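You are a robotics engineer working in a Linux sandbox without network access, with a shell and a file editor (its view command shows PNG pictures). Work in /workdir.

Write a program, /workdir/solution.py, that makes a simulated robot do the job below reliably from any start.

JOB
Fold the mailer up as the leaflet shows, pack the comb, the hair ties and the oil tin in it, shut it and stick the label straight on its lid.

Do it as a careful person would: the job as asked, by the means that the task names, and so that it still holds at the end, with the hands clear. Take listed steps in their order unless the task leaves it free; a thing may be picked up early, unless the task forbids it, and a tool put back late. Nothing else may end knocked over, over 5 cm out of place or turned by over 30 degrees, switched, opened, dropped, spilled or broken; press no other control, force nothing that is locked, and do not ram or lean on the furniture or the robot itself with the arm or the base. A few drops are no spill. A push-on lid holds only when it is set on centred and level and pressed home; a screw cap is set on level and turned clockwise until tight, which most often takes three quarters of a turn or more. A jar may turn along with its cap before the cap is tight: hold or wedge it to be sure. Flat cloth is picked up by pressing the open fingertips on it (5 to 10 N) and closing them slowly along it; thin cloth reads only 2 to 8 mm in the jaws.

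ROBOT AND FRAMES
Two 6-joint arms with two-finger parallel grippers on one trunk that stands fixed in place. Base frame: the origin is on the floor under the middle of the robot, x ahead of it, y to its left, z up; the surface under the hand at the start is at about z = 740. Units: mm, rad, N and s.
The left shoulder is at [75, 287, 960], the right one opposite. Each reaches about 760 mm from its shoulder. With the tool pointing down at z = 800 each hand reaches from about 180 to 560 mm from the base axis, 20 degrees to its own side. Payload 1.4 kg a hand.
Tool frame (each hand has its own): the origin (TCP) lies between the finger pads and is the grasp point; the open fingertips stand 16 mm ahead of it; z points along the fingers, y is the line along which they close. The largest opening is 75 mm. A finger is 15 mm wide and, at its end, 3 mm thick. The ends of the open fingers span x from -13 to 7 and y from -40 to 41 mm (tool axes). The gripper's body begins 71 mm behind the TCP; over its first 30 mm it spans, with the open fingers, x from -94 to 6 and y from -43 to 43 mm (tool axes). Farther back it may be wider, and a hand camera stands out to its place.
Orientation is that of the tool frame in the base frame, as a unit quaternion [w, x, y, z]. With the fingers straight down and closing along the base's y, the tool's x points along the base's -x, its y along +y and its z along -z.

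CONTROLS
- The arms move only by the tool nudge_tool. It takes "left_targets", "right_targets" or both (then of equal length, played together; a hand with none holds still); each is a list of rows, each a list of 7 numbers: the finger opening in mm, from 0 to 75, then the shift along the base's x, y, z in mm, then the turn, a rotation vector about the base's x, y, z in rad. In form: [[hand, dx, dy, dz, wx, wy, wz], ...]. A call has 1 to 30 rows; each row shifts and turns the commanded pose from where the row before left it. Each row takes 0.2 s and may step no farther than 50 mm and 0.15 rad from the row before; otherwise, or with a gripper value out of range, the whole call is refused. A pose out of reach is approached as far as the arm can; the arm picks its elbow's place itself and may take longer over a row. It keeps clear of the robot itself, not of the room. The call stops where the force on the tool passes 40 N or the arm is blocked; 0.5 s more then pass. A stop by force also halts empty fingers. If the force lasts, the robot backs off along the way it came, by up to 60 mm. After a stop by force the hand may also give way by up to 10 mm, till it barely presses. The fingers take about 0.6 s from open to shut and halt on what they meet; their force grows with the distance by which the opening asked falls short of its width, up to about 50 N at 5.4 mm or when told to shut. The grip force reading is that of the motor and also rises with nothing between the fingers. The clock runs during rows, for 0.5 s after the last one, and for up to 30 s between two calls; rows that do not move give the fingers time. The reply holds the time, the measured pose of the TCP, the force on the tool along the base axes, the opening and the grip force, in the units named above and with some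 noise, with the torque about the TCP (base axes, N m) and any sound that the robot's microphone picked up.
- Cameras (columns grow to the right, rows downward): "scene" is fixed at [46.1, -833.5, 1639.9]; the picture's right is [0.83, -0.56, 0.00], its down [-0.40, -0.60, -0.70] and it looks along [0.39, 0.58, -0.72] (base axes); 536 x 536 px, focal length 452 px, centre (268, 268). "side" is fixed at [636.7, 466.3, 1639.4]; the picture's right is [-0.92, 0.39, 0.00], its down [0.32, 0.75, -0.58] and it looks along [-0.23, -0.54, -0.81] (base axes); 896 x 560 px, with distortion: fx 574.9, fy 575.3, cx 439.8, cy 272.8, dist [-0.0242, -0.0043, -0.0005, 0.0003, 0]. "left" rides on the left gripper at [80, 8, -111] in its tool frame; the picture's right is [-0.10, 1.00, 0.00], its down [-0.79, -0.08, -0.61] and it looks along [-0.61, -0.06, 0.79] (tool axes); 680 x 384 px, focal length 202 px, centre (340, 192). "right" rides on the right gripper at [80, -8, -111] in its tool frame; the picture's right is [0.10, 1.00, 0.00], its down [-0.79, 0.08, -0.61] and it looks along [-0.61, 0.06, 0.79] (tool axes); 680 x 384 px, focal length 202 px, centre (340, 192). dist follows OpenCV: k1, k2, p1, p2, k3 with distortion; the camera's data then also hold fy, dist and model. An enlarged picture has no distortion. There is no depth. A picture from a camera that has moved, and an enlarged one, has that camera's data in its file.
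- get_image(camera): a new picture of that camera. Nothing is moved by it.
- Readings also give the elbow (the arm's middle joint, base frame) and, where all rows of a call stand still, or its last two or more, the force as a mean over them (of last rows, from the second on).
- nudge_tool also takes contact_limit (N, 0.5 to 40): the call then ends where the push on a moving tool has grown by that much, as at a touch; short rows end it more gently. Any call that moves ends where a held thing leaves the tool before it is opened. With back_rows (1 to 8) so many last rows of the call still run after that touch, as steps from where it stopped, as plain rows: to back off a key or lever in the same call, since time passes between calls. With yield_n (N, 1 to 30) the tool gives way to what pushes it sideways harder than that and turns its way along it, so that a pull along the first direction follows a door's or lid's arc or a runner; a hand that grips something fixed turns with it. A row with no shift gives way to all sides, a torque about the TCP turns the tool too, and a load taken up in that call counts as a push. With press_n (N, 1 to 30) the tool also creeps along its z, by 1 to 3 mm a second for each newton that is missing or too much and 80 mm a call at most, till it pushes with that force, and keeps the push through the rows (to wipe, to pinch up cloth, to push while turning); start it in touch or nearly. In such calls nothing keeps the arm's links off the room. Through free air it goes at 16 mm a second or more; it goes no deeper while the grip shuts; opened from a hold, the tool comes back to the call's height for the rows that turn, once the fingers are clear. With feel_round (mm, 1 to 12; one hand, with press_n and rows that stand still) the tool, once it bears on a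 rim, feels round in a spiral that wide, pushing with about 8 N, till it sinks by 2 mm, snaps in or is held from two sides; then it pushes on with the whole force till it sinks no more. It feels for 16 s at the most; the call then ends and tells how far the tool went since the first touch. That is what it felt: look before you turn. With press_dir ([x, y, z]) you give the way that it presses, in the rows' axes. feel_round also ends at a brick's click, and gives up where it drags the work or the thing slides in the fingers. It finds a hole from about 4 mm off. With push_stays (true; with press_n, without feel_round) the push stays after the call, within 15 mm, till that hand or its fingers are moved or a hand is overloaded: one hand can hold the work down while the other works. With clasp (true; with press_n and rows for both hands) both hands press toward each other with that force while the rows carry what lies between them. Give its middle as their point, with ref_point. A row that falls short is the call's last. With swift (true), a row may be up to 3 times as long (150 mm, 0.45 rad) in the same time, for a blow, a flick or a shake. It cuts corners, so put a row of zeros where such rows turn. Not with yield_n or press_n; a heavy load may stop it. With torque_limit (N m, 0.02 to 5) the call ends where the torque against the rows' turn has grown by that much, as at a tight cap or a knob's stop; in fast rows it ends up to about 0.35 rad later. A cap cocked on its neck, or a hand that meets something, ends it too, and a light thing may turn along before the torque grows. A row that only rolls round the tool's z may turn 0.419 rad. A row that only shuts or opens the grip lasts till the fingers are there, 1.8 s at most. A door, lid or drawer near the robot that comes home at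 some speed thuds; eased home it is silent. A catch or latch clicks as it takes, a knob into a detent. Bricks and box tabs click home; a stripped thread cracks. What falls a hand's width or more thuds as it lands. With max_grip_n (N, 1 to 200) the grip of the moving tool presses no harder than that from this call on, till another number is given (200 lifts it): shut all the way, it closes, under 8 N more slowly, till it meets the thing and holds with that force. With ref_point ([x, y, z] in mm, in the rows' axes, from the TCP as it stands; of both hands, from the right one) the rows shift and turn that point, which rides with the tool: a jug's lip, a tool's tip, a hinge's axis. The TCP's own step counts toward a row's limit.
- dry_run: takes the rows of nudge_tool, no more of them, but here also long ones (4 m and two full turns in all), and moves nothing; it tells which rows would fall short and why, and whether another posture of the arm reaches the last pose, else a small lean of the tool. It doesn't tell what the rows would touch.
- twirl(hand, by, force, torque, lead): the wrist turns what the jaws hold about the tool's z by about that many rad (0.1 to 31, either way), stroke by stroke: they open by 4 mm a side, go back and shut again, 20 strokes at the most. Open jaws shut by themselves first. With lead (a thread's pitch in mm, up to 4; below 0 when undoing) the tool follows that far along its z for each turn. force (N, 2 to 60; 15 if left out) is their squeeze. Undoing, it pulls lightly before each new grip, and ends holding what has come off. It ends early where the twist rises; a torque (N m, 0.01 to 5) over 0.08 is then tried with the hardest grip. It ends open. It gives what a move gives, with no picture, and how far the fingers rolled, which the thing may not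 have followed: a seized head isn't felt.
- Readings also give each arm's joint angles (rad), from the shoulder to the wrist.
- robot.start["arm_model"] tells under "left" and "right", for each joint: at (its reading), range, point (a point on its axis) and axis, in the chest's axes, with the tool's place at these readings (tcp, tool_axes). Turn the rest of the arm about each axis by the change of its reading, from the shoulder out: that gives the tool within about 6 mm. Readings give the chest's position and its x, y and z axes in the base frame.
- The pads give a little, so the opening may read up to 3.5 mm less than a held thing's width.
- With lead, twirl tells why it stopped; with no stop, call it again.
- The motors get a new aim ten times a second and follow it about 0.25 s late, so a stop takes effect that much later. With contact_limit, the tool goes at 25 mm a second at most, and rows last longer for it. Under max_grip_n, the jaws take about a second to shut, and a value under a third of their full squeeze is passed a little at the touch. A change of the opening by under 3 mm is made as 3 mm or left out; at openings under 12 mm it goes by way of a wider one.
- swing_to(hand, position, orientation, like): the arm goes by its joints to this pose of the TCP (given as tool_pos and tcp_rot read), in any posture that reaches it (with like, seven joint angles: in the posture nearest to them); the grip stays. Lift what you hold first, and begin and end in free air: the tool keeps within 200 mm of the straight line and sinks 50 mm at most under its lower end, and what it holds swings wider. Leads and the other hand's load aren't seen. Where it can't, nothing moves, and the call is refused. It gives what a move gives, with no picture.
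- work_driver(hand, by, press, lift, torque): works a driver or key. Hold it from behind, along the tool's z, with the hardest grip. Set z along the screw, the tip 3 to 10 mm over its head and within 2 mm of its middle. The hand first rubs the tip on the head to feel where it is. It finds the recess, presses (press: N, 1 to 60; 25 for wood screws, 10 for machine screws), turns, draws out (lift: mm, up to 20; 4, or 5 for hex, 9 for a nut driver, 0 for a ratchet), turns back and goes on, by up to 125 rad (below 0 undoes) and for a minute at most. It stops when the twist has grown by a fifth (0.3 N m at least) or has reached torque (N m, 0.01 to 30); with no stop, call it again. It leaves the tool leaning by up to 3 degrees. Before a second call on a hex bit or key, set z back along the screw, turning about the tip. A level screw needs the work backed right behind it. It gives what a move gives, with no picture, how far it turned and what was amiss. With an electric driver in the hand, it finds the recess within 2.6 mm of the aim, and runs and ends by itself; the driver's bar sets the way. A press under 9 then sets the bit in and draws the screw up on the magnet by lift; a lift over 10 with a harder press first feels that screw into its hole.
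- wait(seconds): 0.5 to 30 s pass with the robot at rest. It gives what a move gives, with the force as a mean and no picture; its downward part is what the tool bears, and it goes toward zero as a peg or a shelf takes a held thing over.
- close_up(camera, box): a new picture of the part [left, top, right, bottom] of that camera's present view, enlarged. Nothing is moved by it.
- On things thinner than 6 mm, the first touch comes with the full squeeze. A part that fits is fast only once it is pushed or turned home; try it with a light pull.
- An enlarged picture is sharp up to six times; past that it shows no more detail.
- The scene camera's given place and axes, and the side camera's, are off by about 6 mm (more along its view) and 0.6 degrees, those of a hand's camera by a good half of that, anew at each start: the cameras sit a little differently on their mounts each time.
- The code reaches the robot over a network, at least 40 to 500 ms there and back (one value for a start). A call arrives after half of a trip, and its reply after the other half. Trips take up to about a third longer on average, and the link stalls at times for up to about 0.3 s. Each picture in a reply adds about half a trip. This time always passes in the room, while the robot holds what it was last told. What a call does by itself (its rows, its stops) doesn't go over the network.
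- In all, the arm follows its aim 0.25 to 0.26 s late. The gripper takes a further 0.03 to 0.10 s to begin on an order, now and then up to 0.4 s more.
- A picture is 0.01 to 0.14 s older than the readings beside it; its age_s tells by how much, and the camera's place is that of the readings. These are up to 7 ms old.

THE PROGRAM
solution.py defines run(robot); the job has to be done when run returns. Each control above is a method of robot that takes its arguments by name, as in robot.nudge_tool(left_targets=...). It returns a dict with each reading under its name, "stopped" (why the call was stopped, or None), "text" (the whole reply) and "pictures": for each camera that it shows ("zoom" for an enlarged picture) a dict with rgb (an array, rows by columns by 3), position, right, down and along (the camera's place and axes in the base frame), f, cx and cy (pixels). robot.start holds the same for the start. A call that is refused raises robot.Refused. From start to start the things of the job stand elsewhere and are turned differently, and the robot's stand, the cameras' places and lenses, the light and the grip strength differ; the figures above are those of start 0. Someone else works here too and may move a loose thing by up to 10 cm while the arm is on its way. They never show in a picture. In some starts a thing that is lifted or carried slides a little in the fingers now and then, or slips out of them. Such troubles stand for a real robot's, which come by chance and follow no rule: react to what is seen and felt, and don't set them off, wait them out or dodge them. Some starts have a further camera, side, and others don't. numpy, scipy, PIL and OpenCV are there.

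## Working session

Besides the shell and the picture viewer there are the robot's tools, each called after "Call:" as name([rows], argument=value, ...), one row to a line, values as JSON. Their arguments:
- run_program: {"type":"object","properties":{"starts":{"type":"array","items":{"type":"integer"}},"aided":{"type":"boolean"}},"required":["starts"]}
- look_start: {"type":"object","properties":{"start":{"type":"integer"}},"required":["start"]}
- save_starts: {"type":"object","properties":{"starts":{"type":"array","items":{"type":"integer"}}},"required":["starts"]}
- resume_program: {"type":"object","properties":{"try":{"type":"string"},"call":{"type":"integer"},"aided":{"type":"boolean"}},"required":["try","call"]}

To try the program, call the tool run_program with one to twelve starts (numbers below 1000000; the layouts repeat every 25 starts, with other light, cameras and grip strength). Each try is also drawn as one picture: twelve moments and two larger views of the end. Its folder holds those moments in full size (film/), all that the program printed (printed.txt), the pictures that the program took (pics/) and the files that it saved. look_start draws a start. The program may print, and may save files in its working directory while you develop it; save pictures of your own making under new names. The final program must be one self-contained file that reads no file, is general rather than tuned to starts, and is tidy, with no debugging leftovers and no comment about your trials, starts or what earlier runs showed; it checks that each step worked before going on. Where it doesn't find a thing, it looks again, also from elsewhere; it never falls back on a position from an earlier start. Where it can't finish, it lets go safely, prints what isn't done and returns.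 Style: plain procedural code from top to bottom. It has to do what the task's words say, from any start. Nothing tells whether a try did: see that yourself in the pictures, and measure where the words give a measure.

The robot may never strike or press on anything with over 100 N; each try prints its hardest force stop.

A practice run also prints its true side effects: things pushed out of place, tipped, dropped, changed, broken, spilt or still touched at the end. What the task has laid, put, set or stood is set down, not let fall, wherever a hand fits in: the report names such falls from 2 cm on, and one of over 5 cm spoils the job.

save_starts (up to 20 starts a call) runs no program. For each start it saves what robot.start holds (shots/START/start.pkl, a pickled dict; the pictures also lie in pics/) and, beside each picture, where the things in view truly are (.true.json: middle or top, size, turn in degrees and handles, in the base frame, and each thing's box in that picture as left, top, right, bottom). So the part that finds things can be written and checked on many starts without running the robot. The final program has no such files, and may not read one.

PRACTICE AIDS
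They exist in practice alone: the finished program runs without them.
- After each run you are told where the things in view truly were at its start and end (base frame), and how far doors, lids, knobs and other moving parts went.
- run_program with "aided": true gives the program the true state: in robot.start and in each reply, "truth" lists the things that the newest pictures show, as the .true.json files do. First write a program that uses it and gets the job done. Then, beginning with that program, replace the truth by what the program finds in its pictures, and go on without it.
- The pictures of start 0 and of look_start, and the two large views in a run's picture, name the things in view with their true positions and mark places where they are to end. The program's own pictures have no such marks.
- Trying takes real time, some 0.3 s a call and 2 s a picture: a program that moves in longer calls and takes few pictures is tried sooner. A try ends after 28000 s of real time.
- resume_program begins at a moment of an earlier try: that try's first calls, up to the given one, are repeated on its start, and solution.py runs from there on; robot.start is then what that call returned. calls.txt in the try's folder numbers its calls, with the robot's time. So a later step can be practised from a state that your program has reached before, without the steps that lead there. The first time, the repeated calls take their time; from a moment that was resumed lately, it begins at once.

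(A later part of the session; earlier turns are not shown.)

View /workdir/view/a.png

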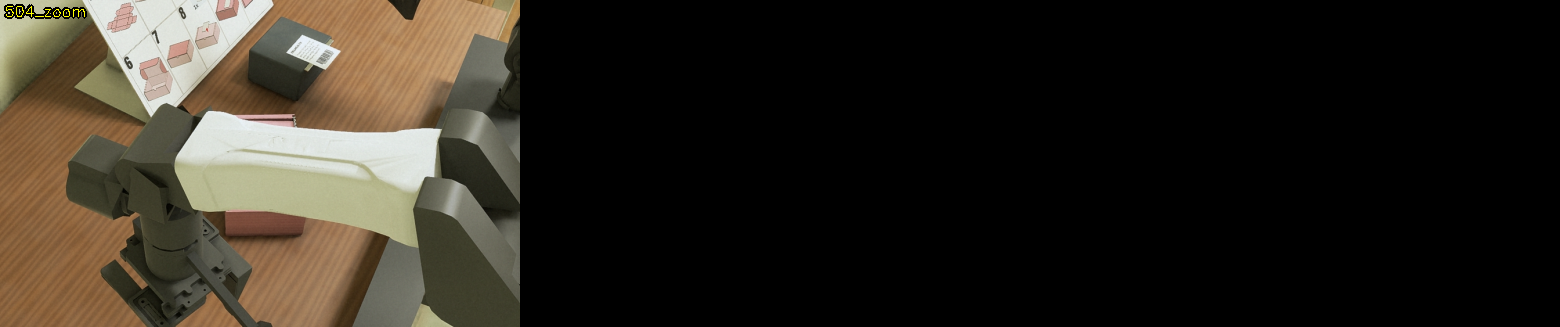

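```bash
cd /workdir; ls; ls dev tools; wc -l dev/*.py
```

```text
__pycache__
dev
pics
runs
shots
solution.py
start0
tools
view
dev:
blob.py
box.py
cal22.py
dbg.py
e1.py
e10.py
e11.py
e12.py
e13.py
e2.py
e3.py
e4.py
e5.py
e6.py
e7.py
e8.py
e9.py
kin.py
mot.py
mot_old.py
s1.py
s2.py
vis0.py

tools:
blob.py
col.py
common.py
geo.py
kp.py
lay.py
mk.sh
mock.py
mont.py
off.py
out.sh
plan.py
reach.py
t1.py
t10.py
t11.py
t12.py
t13.py
t14.py
t15.py
t16.py
t17.py
t18.py
t19.py
t2.py
t20.py
t21.py
t3.py
t4.py
t5.py
t6.py
t7.py
t8.py
t9.py
top.py
    1 dev/blob.py
   20 dev/box.py
    2 dev/cal22.py
   54 dev/dbg.py
   23 dev/e1.py
   11 dev/e10.py
   11 dev/e11.py
    4 dev/e12.py
   12 dev/e13.py
   24 dev/e2.py
   20 dev/e3.py
   27 dev/e4.py
   30 dev/e5.py
   16 dev/e6.py
   22 dev/e7.py
   28 dev/e8.py
   26 dev/e9.py
   46 dev/kin.py
  198 dev/mot.py
  107 dev/mot_old.py
  191 dev/s1.py
   51 dev/s2.py
   39 dev/vis0.py
  963 total
```

```bash
cd /workdir; cat dev/kin.py dev/box.py dev/mot.py
```

```text
import numpy as np, cv2, pickle, time, re
from scipy.spatial.transform import Rotation as Rot
A=lambda *v: np.array(v[0] if len(v)==1 else v,float)
def rot(v): return cv2.Rodrigues(np.asarray(v,float).reshape(3,1))[0]
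def rvec(R): return Rot.from_matrix(R).as_rotvec()
def qmat(q): return Rot.from_quat([q[1],q[2],q[3],q[0]]).as_matrix()
def unit(v): v=np.asarray(v,float); return v/np.linalg.norm(v)
def T(R=None,p=(0,0,0)):
    M=np.eye(4)
    if R is not None: M[:3,:3]=R
    M[:3,3]=p; return M
def Rz(deg): return rot([0,0,np.radians(deg)])
def Ry(deg): return rot([0,np.radians(deg),0])
def Rx(deg): return rot([np.radians(deg),0,0])
DOWN=np.diag([-1.,1,-1])
J=[0,1,3,4,5,6]
def make_arm(start,h):
    m=start['arm_model'][h]; C=A(start['chest position'])
    U,_,V=np.linalg.svd(A(m['tool_axes']).T)
    arm=dict(at=A(m['at'])[J],lo=A(m['range'])[J,0],hi=A(m['range'])[J,1],pt=A(m['point'])[J]+C,ax=A([unit(m['axis'][j]) for j in J]),tool=T(U@V,A(m['tcp'])+C))
    return dict(arm,twist=twists(arm))
def fk(arm,q,full=False):
    """The tool's pose at these joint angles (or at a stack of them); with full, also the joints' places and axes."""
    M=np.eye(4); P=[];X=[]
    for i,(p,x) in enumerate(zip(arm['pt'],arm['ax'])):
        P.append(M[...,:3,:3]@p+M[...,:3,3]); X.append(M[...,:3,:3]@x)
        W=arm['twist'][i]; t=(q[...,i]-arm['at'][i])[...,None,None]
        M=M@(np.eye(4)+np.sin(t)*W+(1-np.cos(t))*(W@W))
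    M=M@arm['tool']
    return (M,A(np.broadcast_arrays(*P)),A(np.broadcast_arrays(*X))) if full else M
def twists(arm):
    W=np.zeros((6,4,4))
    for i,(p,x) in enumerate(zip(arm['pt'],arm['ax'])): W[i,:3,:3]=np.cross(np.eye(3),x); W[i,:3,3]=np.cross(p,x)
    return W
def jac(arm,q):
    M,P,X=fk(arm,q,True)
    return M,np.vstack([np.cross(X,M[:3,3]-P).T,X.T])
def ik(arm,G,q,offset=0,margin=0.03,n=40):
    q=A(q).copy(); W=A(1,1,1,200,200,200)
    for _ in range(n):
        M,Jm=jac(arm,q); e=np.r_[G[:3,3]-M[:3,3],rvec(G[:3,:3]@M[:3,:3].T)]*W
        if np.linalg.norm(e)<0.2: break
        Jw=Jm*W[:,None]; d=np.linalg.solve(Jw.T@Jw+25*np.eye(6),Jw.T@e)
        q=np.clip(q+d*min(1,0.4/np.abs(d).max()),arm['lo']+offset+margin,arm['hi']+offset-margin)
    return q,np.linalg.norm(e)
def pose(r,h): return T(qmat(r[h+'_tcp_rot']),r[h+'_tool_pos'])
EAR=A([(95,62),(146,62),(150.5,67),(150.5,106),(127,120),(95,122)])
def quad(x0,x1,y0,y1): return A([(x0,y0),(x1,y0),(x1,y1),(x0,y1)])
PANELS={'base':(None,(0,0),(1,0),quad(-98.3,98.3,-59,59)),
 'front':('base',(0,-59),(0,-1),quad(-95,95,-124,-59)),
 'back':('base',(0,59),(0,1),quad(-95,95,59,124)),
 'lid':('back',(0,124),(0,1),quad(-87.2,87.2,124,238.6)),
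 'flap':('lid',(0,238.6),(0,1),A([(83.2,238.6),(83.2,275),(76,292),(63,297),(-63,297),(-76,292),(-83.2,275),(-83.2,238.6)]))}
for s in (1,-1):
    PANELS['front ear',s]=('front',(95*s,0),(s,0),EAR*(s,-1))
    PANELS['back ear',s]=('back',(95*s,0),(s,0),EAR*(s,1))
    PANELS['outer',s]=('base',(98.3*s,0),(s,0),quad(98.3*s,163.3*s,-60.5,60.5))
    PANELS['top',s]=(('outer',s),(163.3*s,0),(s,0),quad(163.3*s,170.2*s,-58,58))
    PANELS['inner',s]=(('top',s),(170.2*s,0),(s,0),A([(170.2,-58),(234.5,-53),(234.5,53),(170.2,58)])*(s,1))
    PANELS['wing',s]=('lid',(87.2*s,0),(s,0),A([(87.2,126),(105,130),(119,139),(134,157),(144,174),(144,212),(87.2,231)])*(s,1))
def panel_frame(name,bends):
    parent,at,out,_=PANELS[name]
    if parent is None: return np.eye(4)
    R=rot(A(out[1],-out[0],0)*np.radians(bends.get(name,0))); o=A(*at,1.5)
    return panel_frame(parent,bends)@T(R,o-R@o)
def on(name,bends,x,y,z=1.5): return (panel_frame(name,bends)@[x,y,z,1])[:3]
HANDS=('left','right')
SIDE={'left':-1,'right':1}
OTHER={'left':'right','right':'left'}
TABLE=740.
TIP=A(0,0,16)
BIAS=np.radians([0.1,-0.1,-0.25,0.05,0.08,0.08])
PLAY=np.radians([0.14,0.07,0.05,0.05,0.12,0.05])
STIFF=A(80,80,80,10,10,10)*1000
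ARM={}; S={}
def band(a,q):
    """Joint friction, as the angle by which each joint trails its command."""
    M,P,X=fk(a,q,True)
    mass=[(1,(P[1]+P[2])/2,1.5),(2,(P[2]+P[3])/2,1.0),(3,(P[3]+P[4])/2,0.45),(4,P[5],0.4),(5,(M@[-35,0,-100,1])[:3],0.7)]
    load=A([abs(sum(m*(X[j,1]*(p-P[j])[0]-X[j,0]*(p-P[j])[1]) for k,p,m in mass if k>=j)) for j in range(6)])*0.00981
    return np.radians(A(0.3,0.3,0.35,0.72,0.55,0.55)+A(0,0.11,0.11,0.22,0.1,0)*load)
def setup(robot):
    S.update(robot=robot,r=robot.start,sounds=[],bends={},blocks=[])
    for h in HANDS:
        a=ARM[h]=make_arm(robot.start,h); G=pose(robot.start,h)
        a.update(cmd=G,q=a['at'].copy(),qd=a['at'].copy(),lead=np.zeros(6),extra=np.zeros(6),w=75.,sent=75.,push=np.zeros(3),pivot=TIP,lost=False,cal=np.zeros(18))
        a['cam']=np.linalg.inv(G)@cam_T(robot.start['pictures'][h])
def true_fk(h,q,cal=None):
    a=ARM[h]; c=a['cal'] if cal is None else cal; R=rot(np.radians(c[9:12])); o=a['pt'][0]
    return T(R,o-R@o+c[6:9])@fk(a,q+np.radians(c[:6]))
def true_ik(h,G,q):
    a=ARM[h]; c=a['cal']; R=rot(np.radians(c[9:12])); o=a['pt'][0]; dq=np.radians(c[:6])
    q,e=ik(a,np.linalg.inv(T(R,o-R@o+c[6:9]))@G,q+dq,dq)
    return q-dq,e
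def mount(h,cal=None):
    c=ARM[h]['cal'] if cal is None else cal
    return ARM[h]['cam']@T(rot(np.radians(c[15:18])),c[12:15])
def here(h): return true_fk(h,ARM[h]['q'])
def aim(h): return true_fk(h,ARM[h]['qd'])
def pt(M,p): return np.asarray(p,float)@M[:3,:3].T+M[:3,3]
def mix(Ma,Mb,t,pivot=TIP):
    R=rot(rvec(Mb[:3,:3]@Ma[:3,:3].T)*t)@Ma[:3,:3]
    return T(R,pt(Ma,pivot)*(1-t)+pt(Mb,pivot)*t-R@pivot)
def gap(Ma,Mb): return np.linalg.norm(Ma[:3,3]-Mb[:3,3]),np.linalg.norm(rvec(Mb[:3,:3]@Ma[:3,:3].T))
def take(r):
    S['r']=r
    for h in HANDS: ARM[h]['q']=A(r[h+'_joint angles'])[J]
    note(r) #dbg
def state(h): a=ARM[h]; return a['qd'],a['w'],a['push'],a['pivot']
def rows_to(states):
    """Rows that take the hands to these states (joints, opening, push, its point), allowing for friction and load."""
    steps={}
    for h,(q,w,push,pivot) in states.items():
        a=ARM[h]; b=band(a,q)
        a['extra']*=np.exp(-np.abs(q-a['qd'])/0.03)
        a.update(lead=np.clip(a['lead']+8*(q-a['qd'])/b,-1,1),qd=q,push=push,pivot=pivot)
        if abs(w-a['sent'])>=3 or w==a['w']: a['sent']=w
        M,P,X=fk(a,q,True); give=np.cross(X,pt(M,pivot)-P)@push/STIFF
        G=fk(a,np.clip(q+a['lead']*b+BIAS+a['extra']+give,a['lo']+0.012,a['hi']-0.012))
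        steps[h]=np.r_[G[:3,3]-a['cmd'][:3,3],rvec(G[:3,:3]@a['cmd'][:3,:3].T)]; a.update(cmd=G,w=w)
    k=int(max(max(np.linalg.norm(s[:3])/49,np.linalg.norm(s[3:])/0.147) for s in steps.values()))+1
    return [{h:[float(ARM[h]['sent']),*map(float,s/k)] for h,s in steps.items()}]*k
def play(tracks,rest=2,**limits):
    """Plays the hands' tracks of states. After a jolt has stopped them, it takes them up again, twice at most."""
    count=max(map(len,tracks.values()))+rest; i=jolts=0; rows=[]
    while i<count or rows:
        while i<count and len(rows)<30:
            rows+=[(i,row) for row in rows_to({h:t[min(i,len(t)-1)] for h,t in tracks.items()})]; i+=1
        sent,rows=rows[:30],rows[30:]
        r=S['robot'].nudge_tool(**{h+'_targets':[row[h] for _,row in sent] for h in tracks},**limits); take(r)
        short=re.search(r'out of reach[^\n]*?row (\d+)',r['text'])
        if not r['stopped'] and not short: continue
        found=short or re.search(r'row (\d+)',r['stopped']); k=min(int(found[1]),len(sent)) if found else len(sent)
        idle={h:[state(h)] for h in HANDS if h not in tracks}
        for h in HANDS if r['stopped'] else tracks:
            a=ARM[h]; G=pose(r,h)
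            if not r['stopped']:
                G=a['cmd'].copy(); a['lost']=True
                for _,row in reversed(sent[k:]+rows): G=T(rot(row[h][4:]).T@G[:3,:3],G[:3,3]-row[h][1:4])
            a.update(cmd=G,qd=a['q'].copy(),lead=np.zeros(6),extra=np.zeros(6),push=np.zeros(3))
        jolts+=1
        if jolts>2 or 'contact_limit' in limits: return False
        i=sent[k-1][0]; rows=[]
        if r['stopped']: tracks={**tracks,**idle}
        else: i=min(i+1,count-1)
        for t in (0.25,0.5,0.75) if r['stopped'] else ():
            now={h:v[min(i,len(v)-1)] for h,v in tracks.items()}
            rows+=[(i,row) for row in rows_to({h:(ARM[h]['q']+(q-ARM[h]['q'])*t,w,push*t,pivot) for h,(q,w,push,pivot) in now.items()})]
    return True
def way(G,w=None,push=(0,0,0),pivot=TIP):
    """A waypoint: tool pose, opening, force to bear with, and the tool point that travels straight."""
    return dict(G=G,w=w,push=A(push),pivot=A(pivot))
def move(speed=30,rest=2,limits={},**paths):
    """Moves the hands through their waypoints, at so many mm a row."""
    paths={h:[way(aim(h),ARM[h]['w'],ARM[h]['push'])]+(p if isinstance(p,list) else [p]) for h,p in paths.items()}
    tracks={h:[] for h in paths}; count=max(map(len,paths.values()))
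    for p in paths.values(): p+=[p[-1]]*(count-len(p))
    for i in range(count-1):
        n=1
        for p in paths.values():
            a,b=p[i],p[i+1]; b=p[i+1]=dict(b,w=a['w'] if b['w'] is None else b['w'])
            far=np.linalg.norm(pt(a['G'],b['pivot'])-pt(b['G'],b['pivot']))
            n=max(n,int(np.ceil(max(far/speed,gap(a['G'],b['G'])[1]/min(0.12,speed*0.008),np.linalg.norm(a['push']-b['push'])/4))))
        for h,p in paths.items():
            a,b=p[i],p[i+1]
            for t in np.arange(1,n+1)/n:
                q,e=true_ik(h,mix(a['G'],b['G'],t,b['pivot']),tracks[h][-1][0] if tracks[h] else ARM[h]['qd'])
                tracks[h].append((q,a['w']+(b['w']-a['w'])*t,a['push']+(b['push']-a['push'])*t,b['pivot']))
            if e>2: say('IK short',h,e,b['G'][:3,3],np.degrees(q)) #dbg
            if e>12: dump(); raise SystemExit #dbg
    return play(tracks,rest,**limits)
def solve(h,G):
    """Joint angles for a pose, elbow up, and what is left of the miss."""
    best=None
    for seed in [ARM[h]['qd']]+[A(0.7,0.7,1.3,0.8,1.57,roll) for roll in (0.7,-1.5,1.9)]:
        q,e=true_ik(h,G,seed)
        if best is None or e<best[1]: best=q,e
        if e<1: break
    return best
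def resync(h):
    """After a row has fallen short, puts the commanded pose back where it is reckoned to be."""
    a=ARM[h]
    if not a['lost']: return
    G=fk(a,a['q']); x,y,z,w=Rot.from_matrix(G[:3,:3]).as_quat()
    try: take(S['robot'].swing_to(hand=h,position=G[:3,3].tolist(),orientation=[w,x,y,z],like=list(S['r'][h+'_joint angles'])))
    except S['robot'].Refused: return
    a.update(cmd=G,qd=a['q'].copy(),lead=np.zeros(6),extra=np.zeros(6),lost=False)
def spheres(h,Q,w):
    """Balls (middle, radius) that cover hand and arm, for each row of joint angles."""
    M,P,X=fk(ARM[h],Q+np.radians(ARM[h]['cal'][:6]),True)
    parts=[(x,s*y,z,r) for s in (1,-1) for x,y,z,r in ((0,w/2,13,5),(-6,w/2+2,-2,11),(-16,w/2+4,-24,21),(-20,20,-66,28),(-68,20,-66,28))]
    parts=A(parts+[(-44,0,z,32) for z in (-105,-135,-165)]+[(20,0,-115,8),(50,0,-115,8),(82,-8*SIDE[h],-116,22)])
    C=np.einsum('nij,kj->kni',M[:,:3,:3],parts[:,:3])+M[:,:3,3]
    motor=X[4]*np.sign(((P[4]-C[12])*X[4]).sum(-1,keepdims=True))
    links=[C[12]+motor*45,C[12]+motor*62]+[P[2]+(P[3]-P[2])*k for k in np.linspace(0,1,7)]
    return np.concatenate([C,A(links)]).transpose(1,0,2),np.r_[parts[:,3],[34]*len(links)]
def room(h,Q,w):
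    """How far the arm stays from the mailer, the table, the robot and the feeder, for each row of joint angles."""
    C,r=spheres(h,Q,w); o=OTHER[h]; D,s=spheres(o,ARM[o]['q'][None],ARM[o]['w'])
    d=np.minimum(C[...,2]-TABLE-15,np.hypot(np.maximum(C[...,0]-157,0),np.maximum(C[...,2]-845,0))-18)
    d=np.minimum(d,(np.linalg.norm(C[:,:,None]-D[0],axis=-1)-s).min(-1)-10)
    blocks=[(S['B']@panel_frame(n,S['bends']),(*p[3].min(0),0),(*p[3].max(0),3)) for n,p in PANELS.items()]
    for M,lo,hi in blocks+S['blocks']:
        L=(C-M[:3,3])@M[:3,:3]; d=np.minimum(d,np.linalg.norm(L-np.clip(L,lo,hi),axis=-1))
    return (d-r).min(1)
def joint_line(points):
    steps=[int(np.ceil((np.abs(b-a)/A(.08,.08,.1,.13,.13,.14)).max()))+1 for a,b in zip(points,points[1:])]
    return np.vstack([np.linspace(a,b,n+1)[1:] for a,b,n in zip(points,points[1:],steps)])
def route(h,q1,w):
    """Joint angles that lead to q1 round all that stands in the way."""
    a=ARM[h]; q0=a['qd']; ends=room(h,A([q0,q1]),w); luck=np.random.default_rng(0)
    def cost(via):
        Q=joint_line([q0,*via,q1]); gone=np.cumsum(np.abs(np.diff(np.vstack([q0,Q]),axis=0))@A(1,1,1,.6,.6,.3))
        wanted=np.minimum(np.minimum(ends[0]+45*gone,ends[1]+45*(gone[-1]-gone))-3,30)
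        return np.maximum(wanted-room(h,Q,w),0).max(),gone[-1]
    via=np.linspace(q0,q1,4)[1:3]; best=cost(via)
    for i in range(700 if best[0] else 0):
        trial=np.clip(via+luck.normal(size=(2,6))*luck.choice([.04,.12,.3])*(luck.random((2,6))<.5),a['lo']+.12,a['hi']-.12); c=cost(trial)
        if c[0]+3*c[1]<best[0]+3*best[1]: via,best=trial,c
        if i>300 and best[0]<1: break
    if i_dbg(best): say('route',h,A(best),ends) #dbg
    return joint_line([q0,*via,q1])
def i_dbg(b): return b[0]>3 #dbg
def swing(rest=1,**goals):
    """Takes each hand in turn to a waypoint in free air."""
    for h,goal in goals.items():
        resync(h); q,e=solve(h,goal['G']); a=ARM[h]; w=a['w'] if goal['w'] is None else goal['w']
        if e>2: say('IK short',h,e,goal['G'][:3,3],np.degrees(q)) #dbg
        if e>12: dump(); raise SystemExit #dbg
        if np.abs(q-a['q']).max()<0.03 and abs(w-a['w'])<3: continue
        play({h:[(q,w,np.zeros(3),TIP) for q in route(h,q,max(w,a['w']))]},rest)
        a['lost']|=bool(gap(here(h),aim(h))[0]>8)
        if a['lost']:
            say('RESYNC',gap(here(h),aim(h))[0]) #dbg
            resync(h); move(**{h:goal})
def grip(h,w,force=200,rest=4):
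    a=ARM[h]; play({h:[(a['qd'],w,a['push'],a['pivot'])]},rest,max_grip_n=force)
    return S['r'][h+'_width']
def trim(*hands,tol=1.2,tries=3):
    """Works off what friction has left between the hands and their aims."""
    for _ in range(tries):
        off=[h for h in hands if gap(here(h),aim(h))[0]>tol]
        if not off: return
        for h in off:
            a=ARM[h]; e=a['qd']-a['q']; big=np.abs(e)>np.radians([0.08,0.1,0.1,0.2,0.25,0.4])
            a['extra']=np.where(big,np.where(e*a['lead']>0,a['extra']+0.8*e,0),a['extra']); a['lead']=np.where(big,np.sign(e),a['lead'])
        play({h:[state(h)] for h in off},2)
def tool(z,x):
    z=unit(z); x=unit(A(x)-z*(z@A(x))); return A([x,np.cross(z,x),z]).T
def lean(azimuth,tilt):
    """The direction that points to this azimuth, so many degrees off straight down."""
    a,t=np.radians([azimuth,tilt]); return A(np.cos(a)*np.sin(t),np.sin(a)*np.sin(t),-np.cos(t))
def toward(azimuth): return lean(azimuth,90)
def hand(F,p,z,x,w=0,finger=None,push=(0,0,0)):
    """A waypoint in frame F, which may be mirrored: fingertips at p, pointing along z, camera toward x.
    With finger, the fingertip that lies toward that direction goes to p."""
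    R=tool(F[:3,:3]@A(z),F[:3,:3]@A(x)); pivot=TIP
    if finger is not None: pivot=A(0,np.sign(R[:,1]@F[:3,:3]@A(finger))*w/2,16)
    return way(T(R,pt(F,p)-R@pivot),w,F[:3,:3]@A(push),pivot)
def shifted(wp,by,**changes): return dict(wp,G=T(None,by)@wp['G'],**{'push':np.zeros(3),**changes})
def rise(by,speed=25,*hands):
    move(speed,0,**{h:way(T(None,(0,0,by))@aim(h)) for h in hands})
WORLD=T(None,(0,0,TABLE))
def mirror(B,s): return B@np.diag([s,1,1,1.])
```

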